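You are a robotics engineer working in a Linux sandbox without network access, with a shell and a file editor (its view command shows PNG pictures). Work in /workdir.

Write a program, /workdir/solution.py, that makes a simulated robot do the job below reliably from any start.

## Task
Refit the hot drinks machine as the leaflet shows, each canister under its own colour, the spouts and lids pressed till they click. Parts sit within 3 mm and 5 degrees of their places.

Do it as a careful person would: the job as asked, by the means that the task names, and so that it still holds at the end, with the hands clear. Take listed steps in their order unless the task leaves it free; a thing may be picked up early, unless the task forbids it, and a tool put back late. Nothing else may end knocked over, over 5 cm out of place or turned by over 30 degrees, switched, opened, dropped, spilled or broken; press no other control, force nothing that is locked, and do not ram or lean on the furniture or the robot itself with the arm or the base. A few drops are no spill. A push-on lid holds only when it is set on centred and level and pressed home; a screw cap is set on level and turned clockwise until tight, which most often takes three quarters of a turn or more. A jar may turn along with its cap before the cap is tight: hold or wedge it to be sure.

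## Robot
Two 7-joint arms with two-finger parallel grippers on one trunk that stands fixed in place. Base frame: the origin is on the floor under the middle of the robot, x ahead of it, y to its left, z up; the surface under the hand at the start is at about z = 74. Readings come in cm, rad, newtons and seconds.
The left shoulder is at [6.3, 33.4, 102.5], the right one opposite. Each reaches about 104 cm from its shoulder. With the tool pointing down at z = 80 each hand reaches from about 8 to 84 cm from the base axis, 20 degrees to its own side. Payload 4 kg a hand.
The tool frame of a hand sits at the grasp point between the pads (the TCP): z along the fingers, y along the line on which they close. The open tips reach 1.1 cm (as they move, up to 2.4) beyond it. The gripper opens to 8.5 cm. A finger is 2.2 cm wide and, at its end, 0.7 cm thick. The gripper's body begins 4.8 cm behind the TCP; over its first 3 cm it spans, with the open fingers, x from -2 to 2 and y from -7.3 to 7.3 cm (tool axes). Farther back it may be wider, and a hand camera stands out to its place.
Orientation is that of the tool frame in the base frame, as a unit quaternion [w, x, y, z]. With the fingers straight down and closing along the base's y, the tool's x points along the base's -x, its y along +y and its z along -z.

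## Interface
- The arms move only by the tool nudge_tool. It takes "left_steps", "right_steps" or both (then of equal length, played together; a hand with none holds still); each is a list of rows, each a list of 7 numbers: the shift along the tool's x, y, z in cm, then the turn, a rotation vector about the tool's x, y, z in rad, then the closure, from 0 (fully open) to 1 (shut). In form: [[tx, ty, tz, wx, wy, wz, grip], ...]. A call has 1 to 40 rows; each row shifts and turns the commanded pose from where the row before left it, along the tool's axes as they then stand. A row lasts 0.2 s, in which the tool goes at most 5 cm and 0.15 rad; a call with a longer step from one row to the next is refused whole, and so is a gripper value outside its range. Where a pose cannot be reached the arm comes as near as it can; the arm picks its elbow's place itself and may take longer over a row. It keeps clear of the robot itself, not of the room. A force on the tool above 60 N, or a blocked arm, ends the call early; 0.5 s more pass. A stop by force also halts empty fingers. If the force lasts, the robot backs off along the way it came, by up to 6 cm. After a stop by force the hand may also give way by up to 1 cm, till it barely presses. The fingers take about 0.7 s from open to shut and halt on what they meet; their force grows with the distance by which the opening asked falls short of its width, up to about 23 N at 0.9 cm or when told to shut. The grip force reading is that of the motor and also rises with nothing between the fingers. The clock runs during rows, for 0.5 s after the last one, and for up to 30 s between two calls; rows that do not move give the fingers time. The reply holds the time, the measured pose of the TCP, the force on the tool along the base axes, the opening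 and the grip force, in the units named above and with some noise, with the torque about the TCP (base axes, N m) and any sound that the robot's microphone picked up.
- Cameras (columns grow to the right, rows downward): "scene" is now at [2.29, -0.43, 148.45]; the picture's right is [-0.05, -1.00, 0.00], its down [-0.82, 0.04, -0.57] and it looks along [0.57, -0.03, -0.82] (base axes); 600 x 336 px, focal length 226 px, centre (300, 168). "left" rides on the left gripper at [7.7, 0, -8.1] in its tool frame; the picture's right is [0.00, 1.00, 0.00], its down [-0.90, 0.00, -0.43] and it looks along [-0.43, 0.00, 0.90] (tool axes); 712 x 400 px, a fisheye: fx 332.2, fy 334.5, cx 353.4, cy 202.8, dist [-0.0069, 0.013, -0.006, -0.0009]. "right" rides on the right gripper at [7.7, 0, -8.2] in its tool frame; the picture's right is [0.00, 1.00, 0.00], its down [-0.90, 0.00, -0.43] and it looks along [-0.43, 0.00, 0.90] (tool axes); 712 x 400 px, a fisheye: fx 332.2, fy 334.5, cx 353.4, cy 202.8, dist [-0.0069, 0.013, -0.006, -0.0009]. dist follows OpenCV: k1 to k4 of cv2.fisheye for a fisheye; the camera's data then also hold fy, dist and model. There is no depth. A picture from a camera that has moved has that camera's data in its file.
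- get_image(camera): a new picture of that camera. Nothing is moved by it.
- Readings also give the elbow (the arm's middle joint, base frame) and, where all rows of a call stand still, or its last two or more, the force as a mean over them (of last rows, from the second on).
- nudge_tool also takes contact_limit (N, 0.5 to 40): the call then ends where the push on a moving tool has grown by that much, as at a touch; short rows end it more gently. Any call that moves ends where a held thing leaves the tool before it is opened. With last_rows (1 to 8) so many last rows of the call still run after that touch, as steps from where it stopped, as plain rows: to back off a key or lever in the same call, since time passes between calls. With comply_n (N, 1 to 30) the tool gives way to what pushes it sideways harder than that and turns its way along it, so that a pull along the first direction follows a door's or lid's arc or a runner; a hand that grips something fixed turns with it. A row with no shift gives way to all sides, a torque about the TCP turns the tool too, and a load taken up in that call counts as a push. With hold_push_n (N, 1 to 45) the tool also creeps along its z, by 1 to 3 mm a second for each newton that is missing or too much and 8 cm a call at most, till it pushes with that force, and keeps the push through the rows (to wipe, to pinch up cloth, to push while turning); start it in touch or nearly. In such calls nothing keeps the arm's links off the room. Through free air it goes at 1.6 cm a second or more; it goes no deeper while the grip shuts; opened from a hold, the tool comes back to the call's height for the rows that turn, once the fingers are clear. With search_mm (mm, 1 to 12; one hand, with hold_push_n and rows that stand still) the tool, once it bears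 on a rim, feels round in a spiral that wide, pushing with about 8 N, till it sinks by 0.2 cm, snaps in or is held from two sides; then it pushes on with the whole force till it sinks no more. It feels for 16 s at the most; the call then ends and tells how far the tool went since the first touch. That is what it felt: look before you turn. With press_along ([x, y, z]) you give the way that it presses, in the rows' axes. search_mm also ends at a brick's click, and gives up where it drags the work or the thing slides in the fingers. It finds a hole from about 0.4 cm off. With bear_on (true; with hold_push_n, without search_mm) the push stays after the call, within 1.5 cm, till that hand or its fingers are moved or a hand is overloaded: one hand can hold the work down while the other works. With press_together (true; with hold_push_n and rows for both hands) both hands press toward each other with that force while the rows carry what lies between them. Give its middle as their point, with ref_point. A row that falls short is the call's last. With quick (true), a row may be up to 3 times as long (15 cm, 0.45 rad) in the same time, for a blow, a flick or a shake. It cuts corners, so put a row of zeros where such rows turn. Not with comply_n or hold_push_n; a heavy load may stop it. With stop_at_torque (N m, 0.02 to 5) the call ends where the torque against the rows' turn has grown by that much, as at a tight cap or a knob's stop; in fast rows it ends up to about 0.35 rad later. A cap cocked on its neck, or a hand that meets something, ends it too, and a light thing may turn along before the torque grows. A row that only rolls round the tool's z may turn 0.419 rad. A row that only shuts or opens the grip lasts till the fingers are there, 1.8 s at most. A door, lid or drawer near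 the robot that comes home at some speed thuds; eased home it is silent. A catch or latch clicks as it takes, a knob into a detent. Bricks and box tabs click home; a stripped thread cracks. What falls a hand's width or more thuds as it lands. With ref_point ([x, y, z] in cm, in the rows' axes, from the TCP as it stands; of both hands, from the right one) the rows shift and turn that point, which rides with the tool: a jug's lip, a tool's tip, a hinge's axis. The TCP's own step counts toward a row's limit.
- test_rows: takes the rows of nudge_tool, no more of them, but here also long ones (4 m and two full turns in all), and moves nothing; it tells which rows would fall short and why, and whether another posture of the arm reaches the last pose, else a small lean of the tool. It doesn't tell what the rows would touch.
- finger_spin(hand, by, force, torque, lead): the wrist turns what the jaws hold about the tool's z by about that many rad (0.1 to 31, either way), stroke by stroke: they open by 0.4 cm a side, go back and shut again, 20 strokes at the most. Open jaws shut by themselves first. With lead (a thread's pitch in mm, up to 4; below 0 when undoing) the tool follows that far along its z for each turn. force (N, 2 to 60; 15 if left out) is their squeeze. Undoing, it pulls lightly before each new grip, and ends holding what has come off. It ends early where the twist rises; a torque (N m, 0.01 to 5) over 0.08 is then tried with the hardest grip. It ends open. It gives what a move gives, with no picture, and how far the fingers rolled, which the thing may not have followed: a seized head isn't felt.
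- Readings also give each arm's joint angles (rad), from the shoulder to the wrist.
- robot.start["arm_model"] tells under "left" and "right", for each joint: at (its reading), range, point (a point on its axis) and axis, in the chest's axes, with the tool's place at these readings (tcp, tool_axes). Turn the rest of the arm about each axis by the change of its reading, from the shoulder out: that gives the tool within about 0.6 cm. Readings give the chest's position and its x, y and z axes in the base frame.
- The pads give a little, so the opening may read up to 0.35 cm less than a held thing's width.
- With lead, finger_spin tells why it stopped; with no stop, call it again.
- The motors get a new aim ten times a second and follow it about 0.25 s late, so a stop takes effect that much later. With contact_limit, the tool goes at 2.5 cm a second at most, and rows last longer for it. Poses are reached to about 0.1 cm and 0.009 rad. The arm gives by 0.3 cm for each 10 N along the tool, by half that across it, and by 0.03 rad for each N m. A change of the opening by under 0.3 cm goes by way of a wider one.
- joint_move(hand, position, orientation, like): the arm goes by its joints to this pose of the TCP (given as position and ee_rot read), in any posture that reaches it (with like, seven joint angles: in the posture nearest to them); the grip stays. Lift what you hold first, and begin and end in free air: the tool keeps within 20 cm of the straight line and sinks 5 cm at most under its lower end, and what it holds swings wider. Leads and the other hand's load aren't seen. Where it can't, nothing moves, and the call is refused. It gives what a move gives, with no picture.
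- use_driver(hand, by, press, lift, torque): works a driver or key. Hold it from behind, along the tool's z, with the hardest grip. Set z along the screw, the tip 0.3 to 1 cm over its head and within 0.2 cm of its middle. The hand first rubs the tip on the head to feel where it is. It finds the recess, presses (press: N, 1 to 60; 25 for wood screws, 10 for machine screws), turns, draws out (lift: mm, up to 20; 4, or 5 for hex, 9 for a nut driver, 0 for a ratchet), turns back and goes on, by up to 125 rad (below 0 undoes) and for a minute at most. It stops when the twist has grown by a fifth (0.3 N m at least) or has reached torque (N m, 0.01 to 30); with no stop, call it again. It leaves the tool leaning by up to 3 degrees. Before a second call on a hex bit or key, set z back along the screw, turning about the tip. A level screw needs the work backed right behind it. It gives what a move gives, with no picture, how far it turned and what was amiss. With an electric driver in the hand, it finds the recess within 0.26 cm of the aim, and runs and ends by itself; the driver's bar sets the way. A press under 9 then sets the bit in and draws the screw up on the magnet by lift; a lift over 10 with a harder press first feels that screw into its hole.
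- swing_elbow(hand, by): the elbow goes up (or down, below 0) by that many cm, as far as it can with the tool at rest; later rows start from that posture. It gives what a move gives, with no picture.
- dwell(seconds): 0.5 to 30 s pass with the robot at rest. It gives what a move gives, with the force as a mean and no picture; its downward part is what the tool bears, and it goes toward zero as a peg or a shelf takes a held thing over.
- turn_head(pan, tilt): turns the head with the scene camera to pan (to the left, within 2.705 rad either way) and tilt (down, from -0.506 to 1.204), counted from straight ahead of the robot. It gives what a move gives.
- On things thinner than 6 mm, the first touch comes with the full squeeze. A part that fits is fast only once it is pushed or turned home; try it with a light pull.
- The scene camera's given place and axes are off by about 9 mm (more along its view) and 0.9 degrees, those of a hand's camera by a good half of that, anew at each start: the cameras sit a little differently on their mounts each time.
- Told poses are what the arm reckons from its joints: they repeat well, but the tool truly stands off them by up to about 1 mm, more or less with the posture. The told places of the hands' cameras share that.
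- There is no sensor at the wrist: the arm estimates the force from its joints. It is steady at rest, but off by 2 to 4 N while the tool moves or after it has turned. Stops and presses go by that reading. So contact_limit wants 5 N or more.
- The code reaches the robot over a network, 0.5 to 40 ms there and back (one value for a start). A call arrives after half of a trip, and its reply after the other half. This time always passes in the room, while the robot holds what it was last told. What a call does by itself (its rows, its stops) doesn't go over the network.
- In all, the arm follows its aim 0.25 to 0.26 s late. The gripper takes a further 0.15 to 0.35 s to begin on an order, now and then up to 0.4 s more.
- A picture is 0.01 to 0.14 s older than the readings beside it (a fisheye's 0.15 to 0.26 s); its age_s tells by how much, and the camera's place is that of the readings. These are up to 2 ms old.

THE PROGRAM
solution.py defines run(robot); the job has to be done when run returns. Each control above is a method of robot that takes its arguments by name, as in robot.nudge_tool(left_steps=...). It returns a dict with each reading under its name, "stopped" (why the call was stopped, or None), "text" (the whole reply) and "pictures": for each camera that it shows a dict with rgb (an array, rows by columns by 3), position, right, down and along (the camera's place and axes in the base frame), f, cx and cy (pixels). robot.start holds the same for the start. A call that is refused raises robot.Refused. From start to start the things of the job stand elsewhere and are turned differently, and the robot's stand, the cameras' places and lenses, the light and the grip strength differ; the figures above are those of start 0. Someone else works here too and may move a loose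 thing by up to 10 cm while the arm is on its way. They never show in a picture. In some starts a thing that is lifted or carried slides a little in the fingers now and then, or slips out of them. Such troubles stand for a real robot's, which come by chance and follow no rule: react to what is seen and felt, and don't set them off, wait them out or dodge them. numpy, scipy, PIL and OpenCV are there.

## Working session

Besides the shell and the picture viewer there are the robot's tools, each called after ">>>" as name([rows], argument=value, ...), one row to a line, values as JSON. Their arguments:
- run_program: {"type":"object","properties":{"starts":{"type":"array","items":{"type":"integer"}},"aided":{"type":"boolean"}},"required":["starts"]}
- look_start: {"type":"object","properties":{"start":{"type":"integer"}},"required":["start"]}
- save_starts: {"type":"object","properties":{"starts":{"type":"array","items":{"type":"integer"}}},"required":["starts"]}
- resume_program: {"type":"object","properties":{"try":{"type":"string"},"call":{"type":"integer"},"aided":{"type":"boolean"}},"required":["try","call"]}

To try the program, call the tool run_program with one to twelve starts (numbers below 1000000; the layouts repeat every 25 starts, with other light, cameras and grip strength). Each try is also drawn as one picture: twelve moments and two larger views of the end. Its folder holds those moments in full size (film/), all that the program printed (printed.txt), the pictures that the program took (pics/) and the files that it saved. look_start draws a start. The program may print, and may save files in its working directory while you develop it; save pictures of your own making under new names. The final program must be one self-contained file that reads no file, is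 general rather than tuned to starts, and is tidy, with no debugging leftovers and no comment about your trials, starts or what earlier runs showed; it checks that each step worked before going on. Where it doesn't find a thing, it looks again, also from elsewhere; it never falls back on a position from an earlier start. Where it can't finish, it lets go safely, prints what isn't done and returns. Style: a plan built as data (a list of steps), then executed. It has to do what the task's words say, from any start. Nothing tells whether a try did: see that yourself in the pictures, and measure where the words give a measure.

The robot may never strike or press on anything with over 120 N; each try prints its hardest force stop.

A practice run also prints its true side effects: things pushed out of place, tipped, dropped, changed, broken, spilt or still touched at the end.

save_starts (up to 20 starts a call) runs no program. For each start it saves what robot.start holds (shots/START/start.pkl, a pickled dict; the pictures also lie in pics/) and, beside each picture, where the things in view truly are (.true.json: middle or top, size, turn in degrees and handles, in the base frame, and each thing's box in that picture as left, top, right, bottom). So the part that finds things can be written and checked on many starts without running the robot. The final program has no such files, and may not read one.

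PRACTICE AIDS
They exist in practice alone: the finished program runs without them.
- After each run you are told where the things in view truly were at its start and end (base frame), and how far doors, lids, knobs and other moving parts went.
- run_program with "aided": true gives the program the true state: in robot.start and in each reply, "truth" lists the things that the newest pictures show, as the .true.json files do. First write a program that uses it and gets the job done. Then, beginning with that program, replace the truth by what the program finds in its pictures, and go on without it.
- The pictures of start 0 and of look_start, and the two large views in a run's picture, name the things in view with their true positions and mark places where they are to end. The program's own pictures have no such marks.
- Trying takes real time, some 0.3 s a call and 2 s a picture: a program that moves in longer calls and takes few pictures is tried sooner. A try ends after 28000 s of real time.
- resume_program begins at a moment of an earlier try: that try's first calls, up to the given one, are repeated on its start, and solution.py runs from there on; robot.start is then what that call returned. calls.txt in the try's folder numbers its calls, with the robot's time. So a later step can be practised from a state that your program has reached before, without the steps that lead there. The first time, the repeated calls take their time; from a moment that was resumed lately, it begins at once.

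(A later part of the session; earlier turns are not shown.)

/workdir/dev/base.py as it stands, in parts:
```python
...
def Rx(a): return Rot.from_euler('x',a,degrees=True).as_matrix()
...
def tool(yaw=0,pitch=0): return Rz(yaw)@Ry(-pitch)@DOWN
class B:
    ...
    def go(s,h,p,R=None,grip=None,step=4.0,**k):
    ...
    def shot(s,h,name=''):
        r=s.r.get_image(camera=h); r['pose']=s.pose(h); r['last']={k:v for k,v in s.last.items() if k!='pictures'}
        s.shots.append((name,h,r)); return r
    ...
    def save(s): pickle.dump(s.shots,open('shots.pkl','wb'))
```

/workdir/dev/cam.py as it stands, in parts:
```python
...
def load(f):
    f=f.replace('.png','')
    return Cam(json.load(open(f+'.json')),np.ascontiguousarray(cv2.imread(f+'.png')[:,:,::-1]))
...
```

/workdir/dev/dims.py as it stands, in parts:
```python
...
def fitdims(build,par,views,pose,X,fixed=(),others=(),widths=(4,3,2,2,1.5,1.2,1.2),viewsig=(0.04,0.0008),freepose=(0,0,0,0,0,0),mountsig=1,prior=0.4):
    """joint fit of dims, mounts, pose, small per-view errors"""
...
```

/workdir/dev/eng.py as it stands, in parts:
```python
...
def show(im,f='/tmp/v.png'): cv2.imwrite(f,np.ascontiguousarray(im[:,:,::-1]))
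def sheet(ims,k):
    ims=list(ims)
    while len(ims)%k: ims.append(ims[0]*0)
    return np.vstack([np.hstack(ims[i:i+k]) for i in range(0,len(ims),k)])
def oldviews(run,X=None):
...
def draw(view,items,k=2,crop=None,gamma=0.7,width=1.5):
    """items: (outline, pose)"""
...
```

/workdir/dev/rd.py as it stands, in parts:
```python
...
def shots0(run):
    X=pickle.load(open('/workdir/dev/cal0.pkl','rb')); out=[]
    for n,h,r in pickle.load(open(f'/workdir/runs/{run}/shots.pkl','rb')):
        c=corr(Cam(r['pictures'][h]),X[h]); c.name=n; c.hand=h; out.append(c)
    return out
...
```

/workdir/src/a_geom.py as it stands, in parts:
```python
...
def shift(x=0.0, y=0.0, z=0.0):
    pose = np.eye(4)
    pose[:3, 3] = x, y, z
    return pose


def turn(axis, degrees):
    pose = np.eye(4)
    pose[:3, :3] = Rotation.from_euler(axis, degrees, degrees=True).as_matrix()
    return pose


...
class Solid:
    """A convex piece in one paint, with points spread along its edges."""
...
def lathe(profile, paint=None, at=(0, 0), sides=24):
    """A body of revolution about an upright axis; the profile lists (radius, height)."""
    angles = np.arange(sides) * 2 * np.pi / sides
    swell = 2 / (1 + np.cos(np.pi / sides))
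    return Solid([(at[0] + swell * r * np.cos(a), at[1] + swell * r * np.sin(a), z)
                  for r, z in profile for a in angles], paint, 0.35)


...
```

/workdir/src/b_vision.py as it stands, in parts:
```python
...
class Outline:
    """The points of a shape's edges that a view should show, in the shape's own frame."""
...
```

View /tmp/v.png

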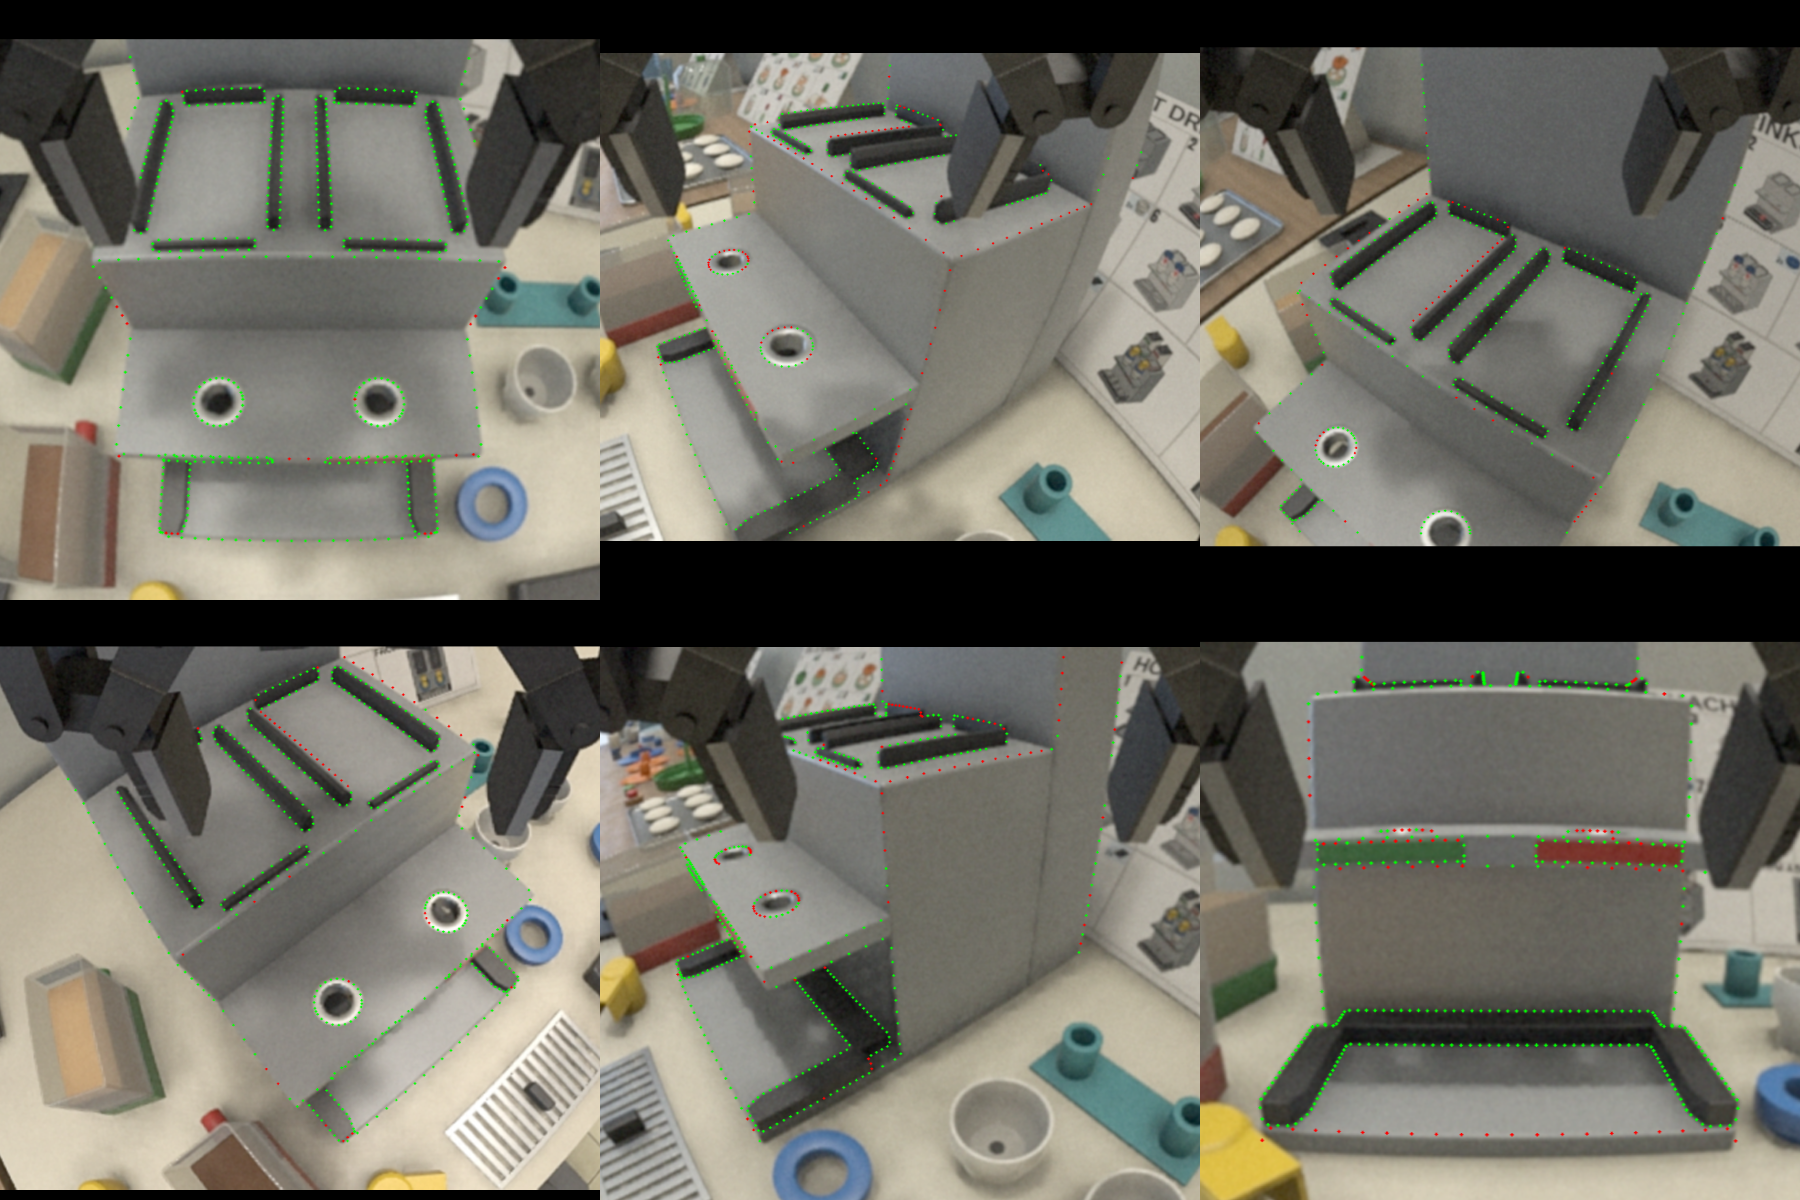

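```bash
cd /workdir/dev; cat > fitm.py <<'E'
from dims import *
def build(W,bf,bt,sf,st,sb,df,dt,tf,tb,tt,ri,ro,rf,rb,rt,fl,ki,kw,kt,ly,si,so,s0,s1,sh,f0,f1,fw,fh,b0,b1,pi,po,p0,p1,hr,hx,sc,sm,bc,rz,bz,sr):
    S=[box((bf,df),(-W,W),(0,bt),'grey',1),box((df,tf),(-W,W),(0,dt),'grey',1),box((sf,df),(-W,W),(sb,st),'grey',1),box((tf,tb),(-W,W),(0,tt),'grey',1),box((ki,df),(-kw,kw),(bz,kt),'black')]
    for s,c in ((1,'green'),(-1,'red')):
        S.append(Solid([(x,s*y,z) for z in (bz,rt) for x,y in ((rf,ro),(rf,ri+fl),(rf+1.2,ri),(rb,ri),(rb,ro))],'black'))
        S.append(box((sf-0.03,sf+0.1),(s*pi,s*po),(p0,p1),c))
        S.append(lathe([(hr,sr-0.1),(hr,sr+0.02)],'steel',(hx,s*ly)))
        for q in (-1,1): S.append(Solid([(x,s*ly+q*y,z) for x in (s0,s1) for y,z in ((si,rz),(si,sm),(si+sc,sh),(so,sh),(so,rz))],'black'))
        S.append(box((f0,f1),(s*ly-fw,s*ly+fw),(rz,fh),'black'))
        S.append(Solid([(x,s*ly+y,z) for y in (-fw,fw) for x,z in ((b0,rz),(b0,sm),(b0+bc,sh),(b1,sh),(b1,rz))],'black'))
    return S
par=dict(W=10,bf=-6.6,bt=1.0,sf=-3.15,st=12.35,sb=11.15,df=4.3,dt=19.35,tf=16.8,tb=23.7,tt=39.0,ri=8.15,ro=9.8,rf=-6.5,rb=2.0,rt=2.3,fl=0.5,ki=1.9,kw=8.7,kt=2.3,ly=4.4,si=2.95,so=3.5,s0=5.85,s1=14.7,sh=20.6,f0=4.7,f1=5.1,fw=2.4,fh=19.85,b0=15.4,b1=16.0,pi=1.42,po=7.38,p0=11.3,p1=12.2,hr=1.4,hx=0,sc=0.3,sm=20,bc=0.3,rz=19.42,bz=1.05,sr=12.4)
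if __name__=='__main__':
    X=pickle.load(open('cal0b.pkl','rb'))[0]
    V=[v for v in oldviews('006_start0') if v.name in('mach','deck','tower')]+oldviews('005_start0')[7:]
    pose=shift(51.72,0,74)
    par,pose,X,E=fitdims(build,par,V,pose,X,freepose=(0,0.1,0,0,0,0),widths=(2.5,2,1.5,1.5,1.2,1.2),viewsig=(.05,.0008),fixed=('hx',))
    print(X)
    pickle.dump((X,par),open('cal0c.pkl','wb'))
    sol=build(**par)
    show(sheet([draw(v,[(Outline(sol,pose,v),pose)],k=2,crop=600) for v in [V[3],V[11],V[-4]]],3))
E
export OMP_NUM_THREADS=1; time python3 fitm.py
cat > fitp.py <<'E'
from dims import *
X=pickle.load(open('cal0c.pkl','rb'))[0]
V=oldviews('006_start0'); V5=oldviews('005_start0')
def tray(l,w,h): return [box((-w,w),(-l,l),(0,h),'black')]
def grille(l,w,t,a,b,h): return [box((-w,w),(-l,l),(0,t),'steel'),box((-a,a),(-b,b),(t,h),'black',0.3)]
def trap(r,h,z0,r0): return [lathe([(r,z0),(r,h)],'blue'),lathe([(r0,0),(r0,z0)],'blue')]
def funnel(r,h,r1,z1,r0,z0,ri,r2): return [lathe([(r0,0),(r0,z0)],'steel'),lathe([(r2,z0),(r1,z1),(r,h-0.05)],'steel'),lathe([(ri,h-0.1),(ri,h)],'shade')]
def spout(r,h,z0,r0,z1,r1): return [lathe([(r,z0),(r,h)],'black'),lathe([(r1,0),(r0,z1),(r0,z0)],'black')]
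def chute(r,h,z0,r0,l,w,z1,z2): return [lathe([(r0,0),(r,z0),(r,h)],'yellow'),box((0,l),(-w,w),(z1,z2),'yellow')]
def lid(l,w,z0,z1,a,b,h): return [box((-l,l),(-w,w),(z0,z1),'black'),box((-l+.5,l-.5),(-w+.5,w-.5),(0,z0),'black'),box((-a,a),(-b,b),(z1,h),'black')]
def can(l,w,h,o,oz,r,H,tl,tw):
    a=np.arange(16)*np.pi/8
    return [box((-l,l),(-w,w),(0,h),'red'),Solid([(x,r*np.cos(t),oz+r*np.sin(t)) for x in (-l,-o) for t in a],'red',0.35),box((-tl,tl),(-tw,tw),(h,H),'steel')]
def holder(l,w,t,s,r,h): return [box((-w,w),(-l,l),(0,t),'teal')]+[lathe([(r,t),(r,h)],'teal',(0,q*s)) for q in (-1,1)]
sel=lambda *n:[v for v in V if v.name in n]
jobs=[('tray',tray,dict(l=8,w=4,h=2.6),sel('tray'),shift(37.2,-23.9,74)@turn('z',2)),
('grille',grille,dict(l=7.6,w=3.6,t=.3,a=1.4,b=.5,h=2),sel('grille')+V5[8:11],shift(36.8,-4.3,74)@turn('z',1)),
('trap',trap,dict(r=2.85,h=1.8,z0=.6,r0=2.3),sel('trap')[:1]+sel('trap')[2:]+V5[7:12],shift(47,-14.6,74)),
('funnel',funnel,dict(r=2.8,h=4.4,r1=2.7,z1=3,r0=1.9,z0=1.2,ri=2.55,r2=2.05),sel('funnel'),shift(56.7,-28.2,74)),
('spout',spout,dict(r=1.6,h=4.6,z0=2.7,r0=.75,z1=.8,r1=.5),sel('spout'),shift(47.1,-38.9,74)),
('chute',chute,dict(r=1.6,h=4.4,z0=1,r0=1.3,l=4.1,w=1.4,z1=2,z2=4.3),sel('chute')+V5[8:12],shift(39.2,8.8,74)@turn('z',231)@shift(-1.2)),
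('lid',lid,dict(l=5.1,w=2.9,z0=.7,z1=1,a=2,b=.5,h=2.5),sel('lid'),shift(40.1,27.9,74)@turn('z',74)),
('can',can,dict(l=5,w=2.8,h=2,o=7.7,oz=2.9,r=1,H=10.5,tl=5,tw=2.8),sel('can')[:3]+V5[8:9]+V5[11:14],shift(46.9,16.7,74)@turn('z',182)@shift(1.35)),
('holder',holder,dict(l=6.8,w=2.4,t=.4,s=4.5,r=1.35,h=3.4),V5[7:12]+sel('funnel'),shift(65,-22.5,74)),
]
ims=[]
for n,b,par,vs,pose in jobs:
    print(n,np.round(pose[:3,3],2))
    par,pose,_,_=fitdims(b,par,vs,pose,X,freepose=(.5,.5,0,0,0,.03),mountsig=1e-4,widths=(5,4,3,2,2,1.5,1.5),prior=.3)
    sol=b(**par)
    ims+=[draw(v,[(Outline(sol,pose,v),pose)],k=3,crop=300) for v in (vs[1],vs[2])]
show(sheet(ims,6),'/tmp/v2.png')
E
time python3 fitp.py
```

```text
W=9.97, bf=-6.76, bt=1.13±0.04, sf=-3.14, st=12.38±0.04, sb=11.17±0.04, df=4.38, dt=19.39±0.04, tf=17.17±0.03, tb=23.92±0.08, tt=38.85±0.05, ri=8.11, ro=9.88, rf=-6.49, rb=1.96±0.03, rt=2.32±0.04, fl=0.43, ki=1.98, kw=8.69, kt=2.24±0.04, ly=4.40, si=2.91, so=3.48, s0=5.81, s1=14.74, sh=20.61±0.04, f0=4.68, f1=5.09, fw=2.38, fh=19.96±0.04, b0=15.39, b1=15.72±0.07, pi=1.43, po=7.39, p0=11.35±0.04, p1=12.19±0.04, hr=1.40±0.40, sc=0.27, sm=20.23±0.04, bc=0.15, rz=19.60±0.04, bz=1.26±0.04, sr=12.40±0.40
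pose [5.172e+01 7.000e-03 7.400e+01] [-0.  0.  0.] res 0.166 viewerr [0.0153 0.0293 0.0261 0.0003 0.0001 0.0002]
{'right': array([ 3.50802911e-02, -1.05175610e-01, -3.87732807e-01,  3.82202088e-04,
       -5.47646659e-03,  8.03419113e-04]), 'left': array([-0.0417139 , -0.16933362, -1.20745513, -0.00612319, -0.00714286,
        0.00432898])}
tray [ 37.2 -23.9  74. ]
l=7.90, w=3.93, h=2.53±0.05
pose [ 37.24  -23.932  74.   ] [-0.   -0.    1.92] res 0.304 viewerr [0.0068 0.0188 0.0767 0.0001 0.0001 0.0001]
grille [36.8 -4.3 74. ]
l=7.46, w=3.52, t=0.45±0.04, a=1.33, b=0.45, h=1.90±0.04
pose [36.763 -4.32  74.   ] [-0.    0.    0.76] res 0.253 viewerr [0.0196 0.0134 0.0201 0.0002 0.0002 0.0001]
trap [ 47.  -14.6  74. ]
r=2.82, h=1.74±0.03, z0=0.71±0.06, r0=2.42±0.03
pose [ 47.041 -14.6    74.   ] [ 0.    0.   -1.85] res 0.239 viewerr [0.0114 0.0116 0.0126 0.0001 0.0001 0.    ]
funnel [ 56.7 -28.2  74. ]
r=2.78, h=4.46±0.04, r1=2.73±0.03, z1=2.88±0.19, r0=2.00, z0=1.09±0.25, ri=2.56, r2=2.20±0.10
pose [ 56.662 -28.176  74.   ] [-0.    0.    0.88] res 0.285 viewerr [0.0047 0.0027 0.0059 0.     0.     0.    ]
spout [ 47.1 -38.9  74. ]
r=1.57, h=4.50±0.03, z0=2.83±0.04, r0=0.72, z1=0.82±0.11, r1=0.43±0.03
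pose [ 47.049 -38.897  74.   ] [0.   0.   0.18] res 0.138 viewerr [0.0125 0.0045 0.0054 0.     0.0001 0.    ]
chute [39.96  9.73 74.  ]
r=1.66, h=4.15±0.04, z0=0.96±0.13, r0=1.30±0.04, l=3.97, w=1.36, z1=1.90±0.05, z2=4.13±0.04
pose [39.926  9.655 74.   ] [   0.      0.   -128.95] res 0.252 viewerr [0.0098 0.016  0.0053 0.0001 0.0001 0.0001]
lid [40.1 27.9 74. ]
l=5.06, w=2.88, z0=0.86±0.04, z1=1.02±0.04, a=2.00±0.30, b=0.50±0.30, h=2.50±0.30
pose [40.047 27.862 74.   ] [-0.   0.  74.2] res 0.092 viewerr [0.0238 0.0173 0.0019 0.0001 0.0002 0.    ]
can [45.55 16.65 74.  ]
l=4.91, w=2.71, h=2.38, o=7.61±0.03, oz=1.57±0.04, r=0.88, H=10.48, tl=4.91, tw=2.72
pose [45.573 16.615 74.   ] [   0.      0.   -178.44] res 0.284 viewerr [0.0398 0.0276 0.0157 0.0003 0.0004 0.0001]
holder [ 65.  -22.5  74. ]
l=6.75, w=2.31, t=0.26±0.04, s=4.50, r=1.33, h=3.28
pose [ 65.063 -22.475  74.   ] [-0.    0.    0.11] res 0.161 viewerr [0.0201 0.0186 0.0088 0.0002 0.0002 0.0001]
real	0m22.535s
user	0m17.906s
sys	0m4.977s

real	0m7.372s
user	0m6.758s
sys	0m0.991s
```

View /tmp/v2.png

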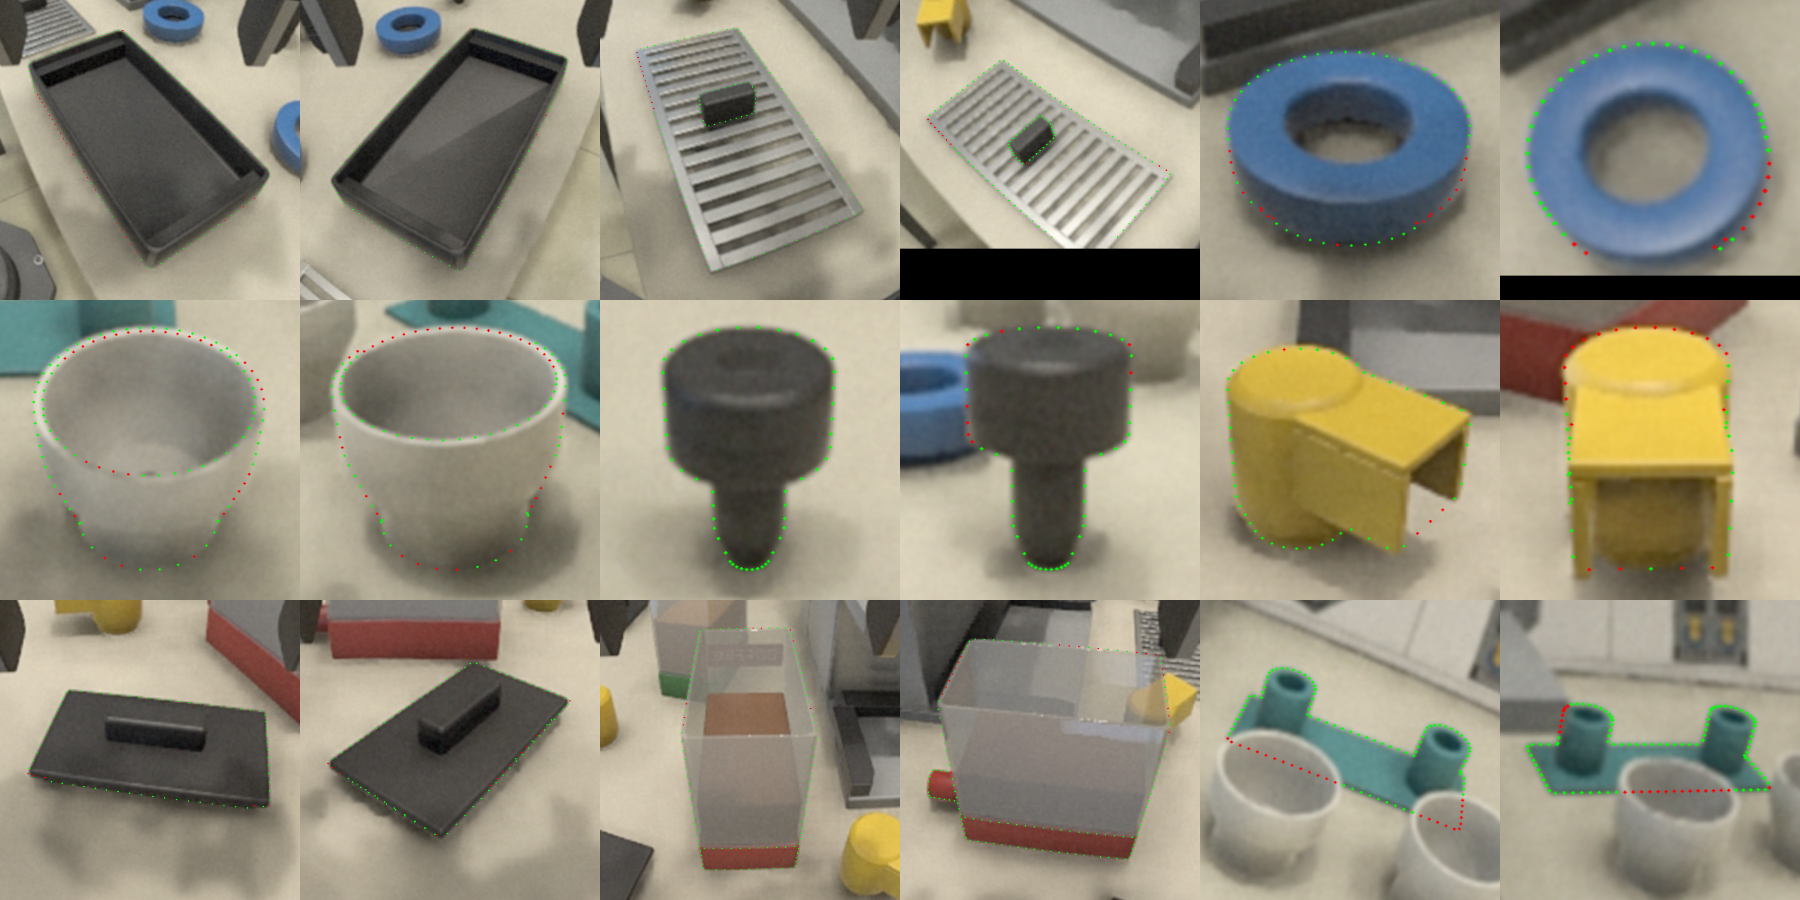

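```bash
cd /workdir; cat >> dev/base.py <<'E'
def tip(w): return np.sqrt(5.75**2-(w/2-0.57)**2)-3.3
def G(w): return float(np.clip(1-w/8.5,0,1))
def info(b,h,tag):
    r=b.last; extra=[l for l in r['text'].split('\n') if not l.startswith(('left_','right_','chest','head','time','left j','right j'))]
    print(tag,r.get('time_s'),r[h+'_position'],'F',r[h+'_force'],'T',r[h+'_ft_torque'],'w',r[h+'_grip_width'],r[h+'_grip_force'],extra,[k for k in r if not k.startswith(('left','right','chest','head','time','stopped','text','pictures','truth'))])
def setgrip(b,h,g):
    b.grip[h]=g; b.last=b.r.nudge_tool(**{h+'_steps':[[0,0,0,0,0,0,g]]}); info(b,h,'grip %.2f'%g)
def rel(b,h,d,step=0.4,**k):
    p,R=b.pose(h); n=max(1,int(np.ceil(np.linalg.norm(d)/step)))
    b.last=b.r.nudge_tool(**{h+'_steps':[[*map(float,R.T@np.array(d)/n),0,0,0,b.grip[h]]]*n},**k); info(b,h,f'rel {d} {k}')
def press(b,h,f,d=(0,0,-1),n=8,**k):
    p,R=b.pose(h)
    b.last=b.r.nudge_tool(**{h+'_steps':[[0,0,0,0,0,0,b.grip[h]]]*n},hold_push_n=f,press_along=[float(x) for x in R.T@np.array(d)],**k); info(b,h,f'press {f}')
def truth(b,h,name):
    r=b.shot(h,name)
    print('TRUTH',[(t['name'],t['centre'],t['yaw'],t['tilt'],t['foot_top_z']) for t in r.get('truth',[]) if name in t['name']])
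E
sed -i "s/^        print('go',h.*/        if s.last['stopped'] or np.linalg.norm(q-p)>0.25: print('go',h,np.round(p,2),'err',np.round(q-p,2),np.round(np.degrees(Rot.from_matrix(Q@R.T).as_rotvec()),2),s.last['stopped'],s.last[h+'_force'])/" dev/base.py
cat dev/base.py > solution.py; cat >> solution.py <<'E'
def run(robot):
    b=B(robot); h='right'; MX=51.72
    b.go('left',[35,30,117],tool()); b.go(h,[38,-15,108],tool())
    # side views of the right hand
    Rl=tool(-90+180,0)
    b.go('left',[38,14,114],tool(0,0)); 
    b.go('left',[38,14,114],Rx(-80)@tool(90,0)@np.eye(3))
    for yaw,g in [(0,0),(-90,0),(-90,0.5),(-90,1),(-180,1)]:
        b.go(h,[38,-15,108],tool(yaw),g); b.last=robot.dwell(seconds=1); r=b.shot('left','hand'); r['other']=b.pose(h); info(b,h,'hand')
    b.go('left',[38,25,114],tool(0,0)); b.go('left',[35,35,117],tool())
    for g in (0.8,0.6,0.4,0.2): setgrip(b,h,g)
    # tray
    b.go(h,[33.35,-24.07,90],tool(-88),G(3)); b.go(h,[33.35,-24.07,77.3]); setgrip(b,h,1); rel(b,h,[0,0,6],2); truth(b,h,'tray')
    b.go(h,[33,0,83],tool(-90)); b.go(h,[MX-12,0,80.5]); b.go(h,[MX-12,0,78.8]); truth(b,h,'tray')
    rel(b,h,[5,0,0],contact_limit=6); rel(b,h,[-0.3,0,0]); rel(b,h,[0,0,-1],contact_limit=5); truth(b,h,'tray')
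    setgrip(b,h,G(1.5)); rel(b,h,[-0.3,0,3],1); rel(b,h,[-4,0,3],2); truth(b,h,'tray')
    b.go(h,[36,0,85],tool(0,35),1); b.go(h,[37,0,78.8]); rel(b,h,[9,0,0],contact_limit=8); truth(b,h,'tray'); press(b,h,12,(1,0,0)); rel(b,h,[-3,0,2],1); truth(b,h,'tray')
    # grille
    R=tool(0.8,42); z=R[:,2]; p=np.array([36.76,-4.32,74.55+2.45*np.cos(np.radians(42))+1.1*np.sin(np.radians(42))]); p[0]-=1.0
    b.go(h,p+[0,0,6],R,G(3)); b.go(h,p,step=2); setgrip(b,h,1); rel(b,h,[0,0,5],2); truth(b,h,'grille')
    q=np.array([MX-2-1.0,0,p[2]+3.4]); b.go(h,q+[-8,0,1.5],tool(0,42)); b.go(h,q+[0,0,1.2],step=1.5); truth(b,h,'grille'); rel(b,h,[0,0,-2],contact_limit=5); truth(b,h,'grille')
    setgrip(b,h,G(2.5)); rel(b,h,[-5,0,3],1); truth(b,h,'grille'); rel(b,h,[-3,0,12],3)
    # spout
    for src,y in (([47.05,-38.9],4.4),([66.8,-37.8],-4.4)):
        R=tool(20,0); b.go(h,[40,-20,100],R,G(6)); b.go(h,[*src,90]); b.go(h,[*src,79.3],step=2); setgrip(b,h,1); rel(b,h,[0,0,15],3); truth(b,h,'spout')
        b.go(h,[46,-20,100],tool()); b.go(h,[MX,y,100]); b.go(h,[MX,y,92.5]); rel(b,h,[0,0,-4.5],contact_limit=6); truth(b,h,'spout')
        for f in (8,14,20,28): press(b,h,f)
        truth(b,h,'spout'); setgrip(b,h,G(5)); rel(b,h,[0,0,10],2); truth(b,h,'spout')
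    b.save()
E
```

```text
(no output)
```

>>> run_program(starts=[0], aided=true)

```text
start 0: the program ran to its end; ended at 144 s after 101 calls; force stops 0; side effects: none; picture: runs/007_start0/film.png
truly, at the start (base frame, cm): mixing funnel middle [56.1, -19.3, 76.2], turned -81.0 degrees; steam trap middle [47.0, -14.6, 74.9], turned -129.0 degrees; tea canister middle [63.7, 20.4, 79.2], turned 73.0 degrees; powder chute middle [39.2, 8.8, 76.2], turned 141.0 degrees; mixing funnel middle [56.7, -28.2, 76.2], turned -84.0 degrees; steam trap middle [47.2, -30.9, 74.9], turned -86.0 degrees; coffee canister middle [46.9, 16.7, 79.2], turned 92.0 degrees; powder chute middle [52.6, 30.2, 76.2], turned -3.0 degrees; drip tray middle [37.2, -23.9, 75.3], turned -88.0 degrees; drip grille middle [36.8, -4.3, 75.0], turned 91.0 degrees; whipper spout middle [66.8, -37.8, 76.3], turned 114.0 degrees; canister lid middle [40.1, 27.9, 75.2], turned -16.0 degrees; whipper spout middle [47.1, -38.9, 76.3], turned -94.0 degrees; canister lid middle [77.2, 34.3, 75.2], turned 82.0 degrees
truly, at the end (base frame, cm): mixing funnel middle [56.1, -19.3, 76.2], turned -81.0 degrees; steam trap middle [47.0, -14.6, 74.9], turned -129.0 degrees; tea canister middle [63.7, 20.4, 79.2], turned 73.0 degrees; powder chute middle [39.1, 10.8, 75.6], turned -159.0 degrees; mixing funnel middle [56.7, -28.2, 76.2], turned -84.0 degrees; steam trap middle [47.2, -30.9, 74.9], turned -86.0 degrees; coffee canister middle [46.9, 16.7, 79.2], turned 91.0 degrees; powder chute middle [52.6, 30.2, 76.2], turned -3.0 degrees; drip tray middle [49.7, -0.1, 76.5], turned -90.0 degrees; drip grille middle [49.8, 0.1, 78.4], turned 90.0 degrees; whipper spout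 middle [51.8, -4.4, 85.9], turned 94.0 degrees; canister lid middle [40.1, 27.9, 75.2], turned -16.0 degrees; whipper spout middle [51.8, 4.4, 85.9], turned -113.0 degrees; canister lid middle [77.2, 34.3, 75.2], turned 82.0 degrees; spout holder middle [65.0, -22.5, 75.7], turned -90.0 degrees; drinks machine leaflet middle [86.8, -20.2, 87.3], turned -97.0 degrees
9] w 3.15 22.7 [] []
TRUTH [('whipper spout', [66.8, -37.8, 76.3], 114.0, 0, [74.0, 78.6]), ('whipper spout', [51.8, 4.4, 85.9], -113.0, 0, [83.6, 88.2]), ('spout holder', [65.0, -22.5, 75.7], -90.0, 0, [74.0, 77.4])]
grip 0.41 112.2 [51.72, 4.41, 88.92] F [-0.8, 0.0, 1.8] T [0.05, -0.08, 0.16] w 4.95 0.0 [] []
rel [0, 0, 10] {} 113.7 [51.73, 4.41, 97.16] F [-0.8, -0.6, 0.8] T [0.34, -0.1, -0.06] w 4.95 0.1 [] []
TRUTH [('whipper spout', [66.8, -37.8, 76.3], 114.0, 0, [74.0, 78.6]), ('whipper spout', [51.8, 4.4, 85.9], -113.0, 0, [83.6, 88.2]), ('spout holder', [65.0, -22.5, 75.7], -90.0, 0, [74.0, 77.4])]
grip 1.00 121.5 [66.81, -37.76, 79.28] F [-2.2, 0.8, 2.2] T [0.0, -0.35, 0.24] w 3.2 22.5 [] []
rel [0, 0, 15] {} 123.2 [66.79, -37.84, 94.36] F [-0.1, 0.3, 1.9] T [0.02, 0.06, 0.03] w 3.2 22.9 [] []
TRUTH [('whipper spout', [66.8, -37.9, 91.4], 114.0, 0, [89.1, 93.7]), ('whipper spout', [51.8, 4.4, 85.9], -113.0, 0, [83.6, 88.2]), ('spout holder', [65.0, -22.5, 75.7], -90.0, 0, [74.0, 77.4])]
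rel [0, 0, -4.5] {'contact_limit': 6} 131.5 [51.77, -4.38, 88.92] F [-0.1, -0.7, 0.6] T [-0.16, -0.36, 0.14] w 3.2 23.5 ['heard: snap', "stopped in row 12 (right hand): the force on the tool changed by as much as was asked; the commanded pose now lies on the row's line, as far along as the tool got"] ['heard']
TRUTH [('whipper spout', [51.8, -4.4, 85.9], 94.0, 0, [83.6, 88.2]), ('whipper spout', [51.8, 4.4, 85.9], -113.0, 0, [83.6, 88.2]), ('spout holder', [65.0, -22.5, 75.7], -90.0, 0, [74.0, 77.4])]
press 8 133.7 [51.76, -4.38, 88.92] F [-1.0, -1.8, 8.3] T [-0.26, -0.41, 0.04] w 3.2 22.8 [] []
press 14 135.8 [51.75, -4.38, 88.91] F [-2.4, -3.4, 14.9] T [-0.24, -0.31, 0.02] w 3.2 23.0 [] []
press 20 137.9 [51.75, -4.39, 88.91] F [-3.0, -5.0, 19.5] T [-0.16, -0.21, 0.01] w 3.2 22.9 [] []
press 28 140.1 [51.74, -4.39, 88.9] F [-4.4, -6.5, 27.9] T [-0.13, -0.14, 0.02] w 3.2 22.8 [] []
TRUTH [('whipper spout', [51.8, -4.4, 85.9], 94.0, 0, [83.6, 88.2]), ('whipper spout', [51.8, 4.4, 85.9], -113.0, 0, [83.6, 88.2]), ('spout holder', [65.0, -22.5, 75.7], -90.0, 0, [74.0, 77.4])]
grip 0.41 142.4 [51.82, -4.24, 88.86] F [-0.5, -2.1, 0.1] T [0.15, -0.05, -0.04] w 4.95 0.0 [] []
rel [0, 0, 10] {} 144.0 [51.63, -4.23, 97.34] F [-0.8, -2.9, -3.4] T [0.4, -0.11, 0.01] w 4.95 0.0 [] []
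TRUTH [('whipper spout', [51.8, -4.4, 85.9], 94.0, 0, [83.6, 88.2]), ('whipper spout', [51.8, 4.4, 85.9], -113.0, 0, [83.6, 88.2]), ('spout holder', [65.0, -22.5, 75.7], -90.0, 0, [74.0, 77.4])]
```

```bash
cd /workdir; sed -e "s/stopped in row \([0-9]*\) (right hand): the force on the tool changed by as much as was asked; the commanded pose now lies on the row's line, as far along as the tool got/TOUCH\1/; s/, ('spout holder.*//; s/ T \[[^]]*\]//" runs/007_start0/printed.txt | head -48 | cut -c1-230
cd dev; python3 - <<'E'
from rd import *
S=shots0('007_start0')
show(sheet([cv2.resize((255*(c.rgb[:,100:620]/255.)**0.55).astype(np.uint8),None,fx=1.15,fy=1.15) for c in S[:5]]+[cv2.resize(S[11].rgb[::-1,::-1][:,100:620],None,fx=1.15,fy=1.15)],3))
E
```

```text
hand 11.0 [38.05, -14.95, 108.01] F [1.2, 0.0, 1.9] w 8.53 0.0 [] []
hand 15.9 [38.04, -14.97, 107.99] F [-0.8, -4.0, 1.2] w 8.53 0.0 [] []
hand 18.9 [38.04, -14.97, 107.99] F [-0.9, -4.1, 1.2] w 4.2 0.2 [] []
hand 21.9 [37.97, -15.07, 107.96] F [0.1, -3.8, -0.4] w 0.0 18.9 [] []
hand 26.8 [37.99, -14.97, 108.03] F [0.4, -2.4, 1.2] w 0.0 18.9 [] []
grip 0.80 34.5 [37.99, -14.98, 108.04] F [0.6, -3.0, -0.1] w 1.68 0.1 [] []
grip 0.60 35.6 [37.99, -14.98, 108.04] F [0.7, -3.4, -0.2] w 3.4 0.2 [] []
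grip 0.40 36.8 [37.99, -14.98, 108.04] F [0.9, -3.0, -0.2] w 5.08 0.0 [] []
grip 0.20 37.9 [37.99, -14.98, 108.04] F [0.7, -2.9, 0.0] w 6.8 0.0 [] []
grip 1.00 43.9 [33.37, -24.02, 77.28] F [-0.2, -2.2, -0.2] w 0.28 18.3 [] []
rel [0, 0, 6] {} 45.0 [33.35, -24.04, 83.3] F [1.7, -3.8, -2.9] w 0.28 17.9 [] []
TRUTH [('drip tray', [37.2, -23.9, 81.3], -88.0, 0, [79.9, 82.6])]
TRUTH [('drip tray', [43.6, -0.1, 76.9], -90.0, 4, [75.0, 78.8])]
rel [5, 0, 0] {'contact_limit': 6} 51.9 [42.46, -0.08, 78.8] F [-2.2, -0.2, 0.0] w 0.28 18.5 ["TOUCH10"] []
rel [-0.3, 0, 0] {} 52.6 [42.21, -0.05, 78.81] F [0.3, -1.6, 0.9] w 0.33 17.9 [] []
rel [0, 0, -1] {'contact_limit': 5} 53.9 [42.09, -0.01, 78.39] F [-0.2, 0.6, 2.8] w 0.28 17.7 ["TOUCH3"] []
TRUTH [('drip tray', [46.0, 0.0, 76.5], -90.0, 1, [75.2, 77.9])]
grip 0.82 55.8 [42.15, -0.04, 78.39] F [-0.4, 1.6, 1.2] w 1.48 0.1 [] []
rel [-0.3, 0, 3] {} 57.1 [41.8, -0.03, 81.36] F [-0.2, 3.3, -0.7] w 1.48 0.0 [] []
rel [-4, 0, 3] {} 58.2 [37.77, 0.05, 84.38] F [0.9, 2.2, 0.5] w 1.48 0.0 [] []
TRUTH [('drip tray', [46.0, -0.1, 76.5], -90.0, 0, [75.2, 77.8])]
rel [9, 0, 0] {'contact_limit': 8} 67.8 [43.44, 0.0, 78.87] F [-1.2, 1.5, -0.1] w 0.0 13.2 ["TOUCH19"] []
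TRUTH [('drip tray', [49.7, -0.1, 76.5], -90.0, 0, [75.2, 77.8])]
press 12 70.0 [43.48, 0.02, 78.87] F [-12.3, -1.5, 3.1] w 0.0 13.4 [] []
rel [-3, 0, 2] {} 71.4 [40.99, 0.09, 80.88] F [-0.1, 1.1, -1.5] w 0.0 19.2 [] []
TRUTH [('drip tray', [49.7, -0.1, 76.5], -90.0, 0, [75.2, 77.8])]
grip 1.00 75.2 [35.71, -4.29, 77.08] F [0.6, 2.7, -0.7] w 1.0 22.4 [] []
rel [0, 0, 5] {} 76.3 [35.72, -4.36, 82.09] F [1.8, 2.4, -3.9] w 1.0 23.2 [] []
TRUTH [('drip grille', [36.8, -4.3, 80.0], 91.0, 0, [79.0, 81.0])]
TRUTH [('drip grille', [49.8, 0.0, 79.6], 90.0, 1, [78.5, 80.6])]
rel [0, 0, -2] {'contact_limit': 5} 80.5 [48.69, 0.05, 80.7] F [0.7, 0.3, -0.1] w 1.0 23.2 ["TOUCH4"] []
TRUTH [('drip grille', [49.8, 0.1, 78.7], 90.0, 1, [77.5, 79.8])]
grip 0.71 81.7 [48.62, 0.08, 80.73] F [0.9, -0.2, 0.0] w 2.52 0.0 [] []
rel [-5, 0, 3] {} 83.4 [43.66, 0.02, 83.78] F [0.8, 1.0, -1.3] w 2.52 0.0 [] []
TRUTH [('drip grille', [49.8, 0.1, 78.4], 90.0, 3, [77.1, 79.8])]
rel [-3, 0, 12] {} 85.0 [40.61, -0.01, 95.75] F [2.0, -1.5, -0.7] w 2.52 0.1 [] []
go right [ 40 -20 100] err [0.03 0.2  0.16] [ 0.27 -0.19 -0.08] None [0.9, -1.6, 1.8]
go right [ 47.05 -38.9   90.  ] err [ 0.05 -0.26  0.06] [-0.29  0.3   0.  ] None [1.8, 0.1, 3.6]
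grip 1.00 93.0 [47.02, -38.9, 79.35] F [1.8, -0.5, 2.0] w 3.15 22.4 [] []
rel [0, 0, 15] {} 94.7 [47.03, -38.89, 94.37] F [0.3, -1.0, 0.9] w 3.15 23.2 [] []
TRUTH [('whipper spout', [66.8, -37.8, 76.3], 114.0, 0, [74.0, 78.6]), ('whipper spout', [47.1, -38.9, 91.3], -94.0, 0, [89.0, 93.6])]
go right [ 51.72   4.4  100.  ] err [ 0.23  0.01 -0.16] [-0.23 -0.12 -0.11] None [-0.6, -3.9, 0.1]
rel [0, 0, -4.5] {'contact_limit': 6} 102.0 [51.75, 4.41, 88.96] F [1.2, 1.3, 0.5] w 3.15 22.6 ['heard: snap', "TOUCH12"] ['heard']
TRUTH [('whipper spout', [66.8, -37.8, 76.3], 114.0, 0, [74.0, 78.6]), ('whipper spout', [51.8, 4.4, 85.9], -113.0, 0, [83.6, 88.2])
press 8 104.2 [51.74, 4.42, 88.96] F [-1.0, -0.9, 9.5] w 3.15 23.0 [] []
press 14 106.3 [51.73, 4.42, 88.96] F [-2.0, -2.2, 14.2] w 3.15 23.3 [] []
press 20 108.5 [51.73, 4.41, 88.96] F [-3.3, -3.9, 19.4] w 3.15 23.0 [] []
press 28 110.6 [51.73, 4.41, 88.93] F [-4.9, -6.0, 27.2] w 3.15 22.7 [] []
```

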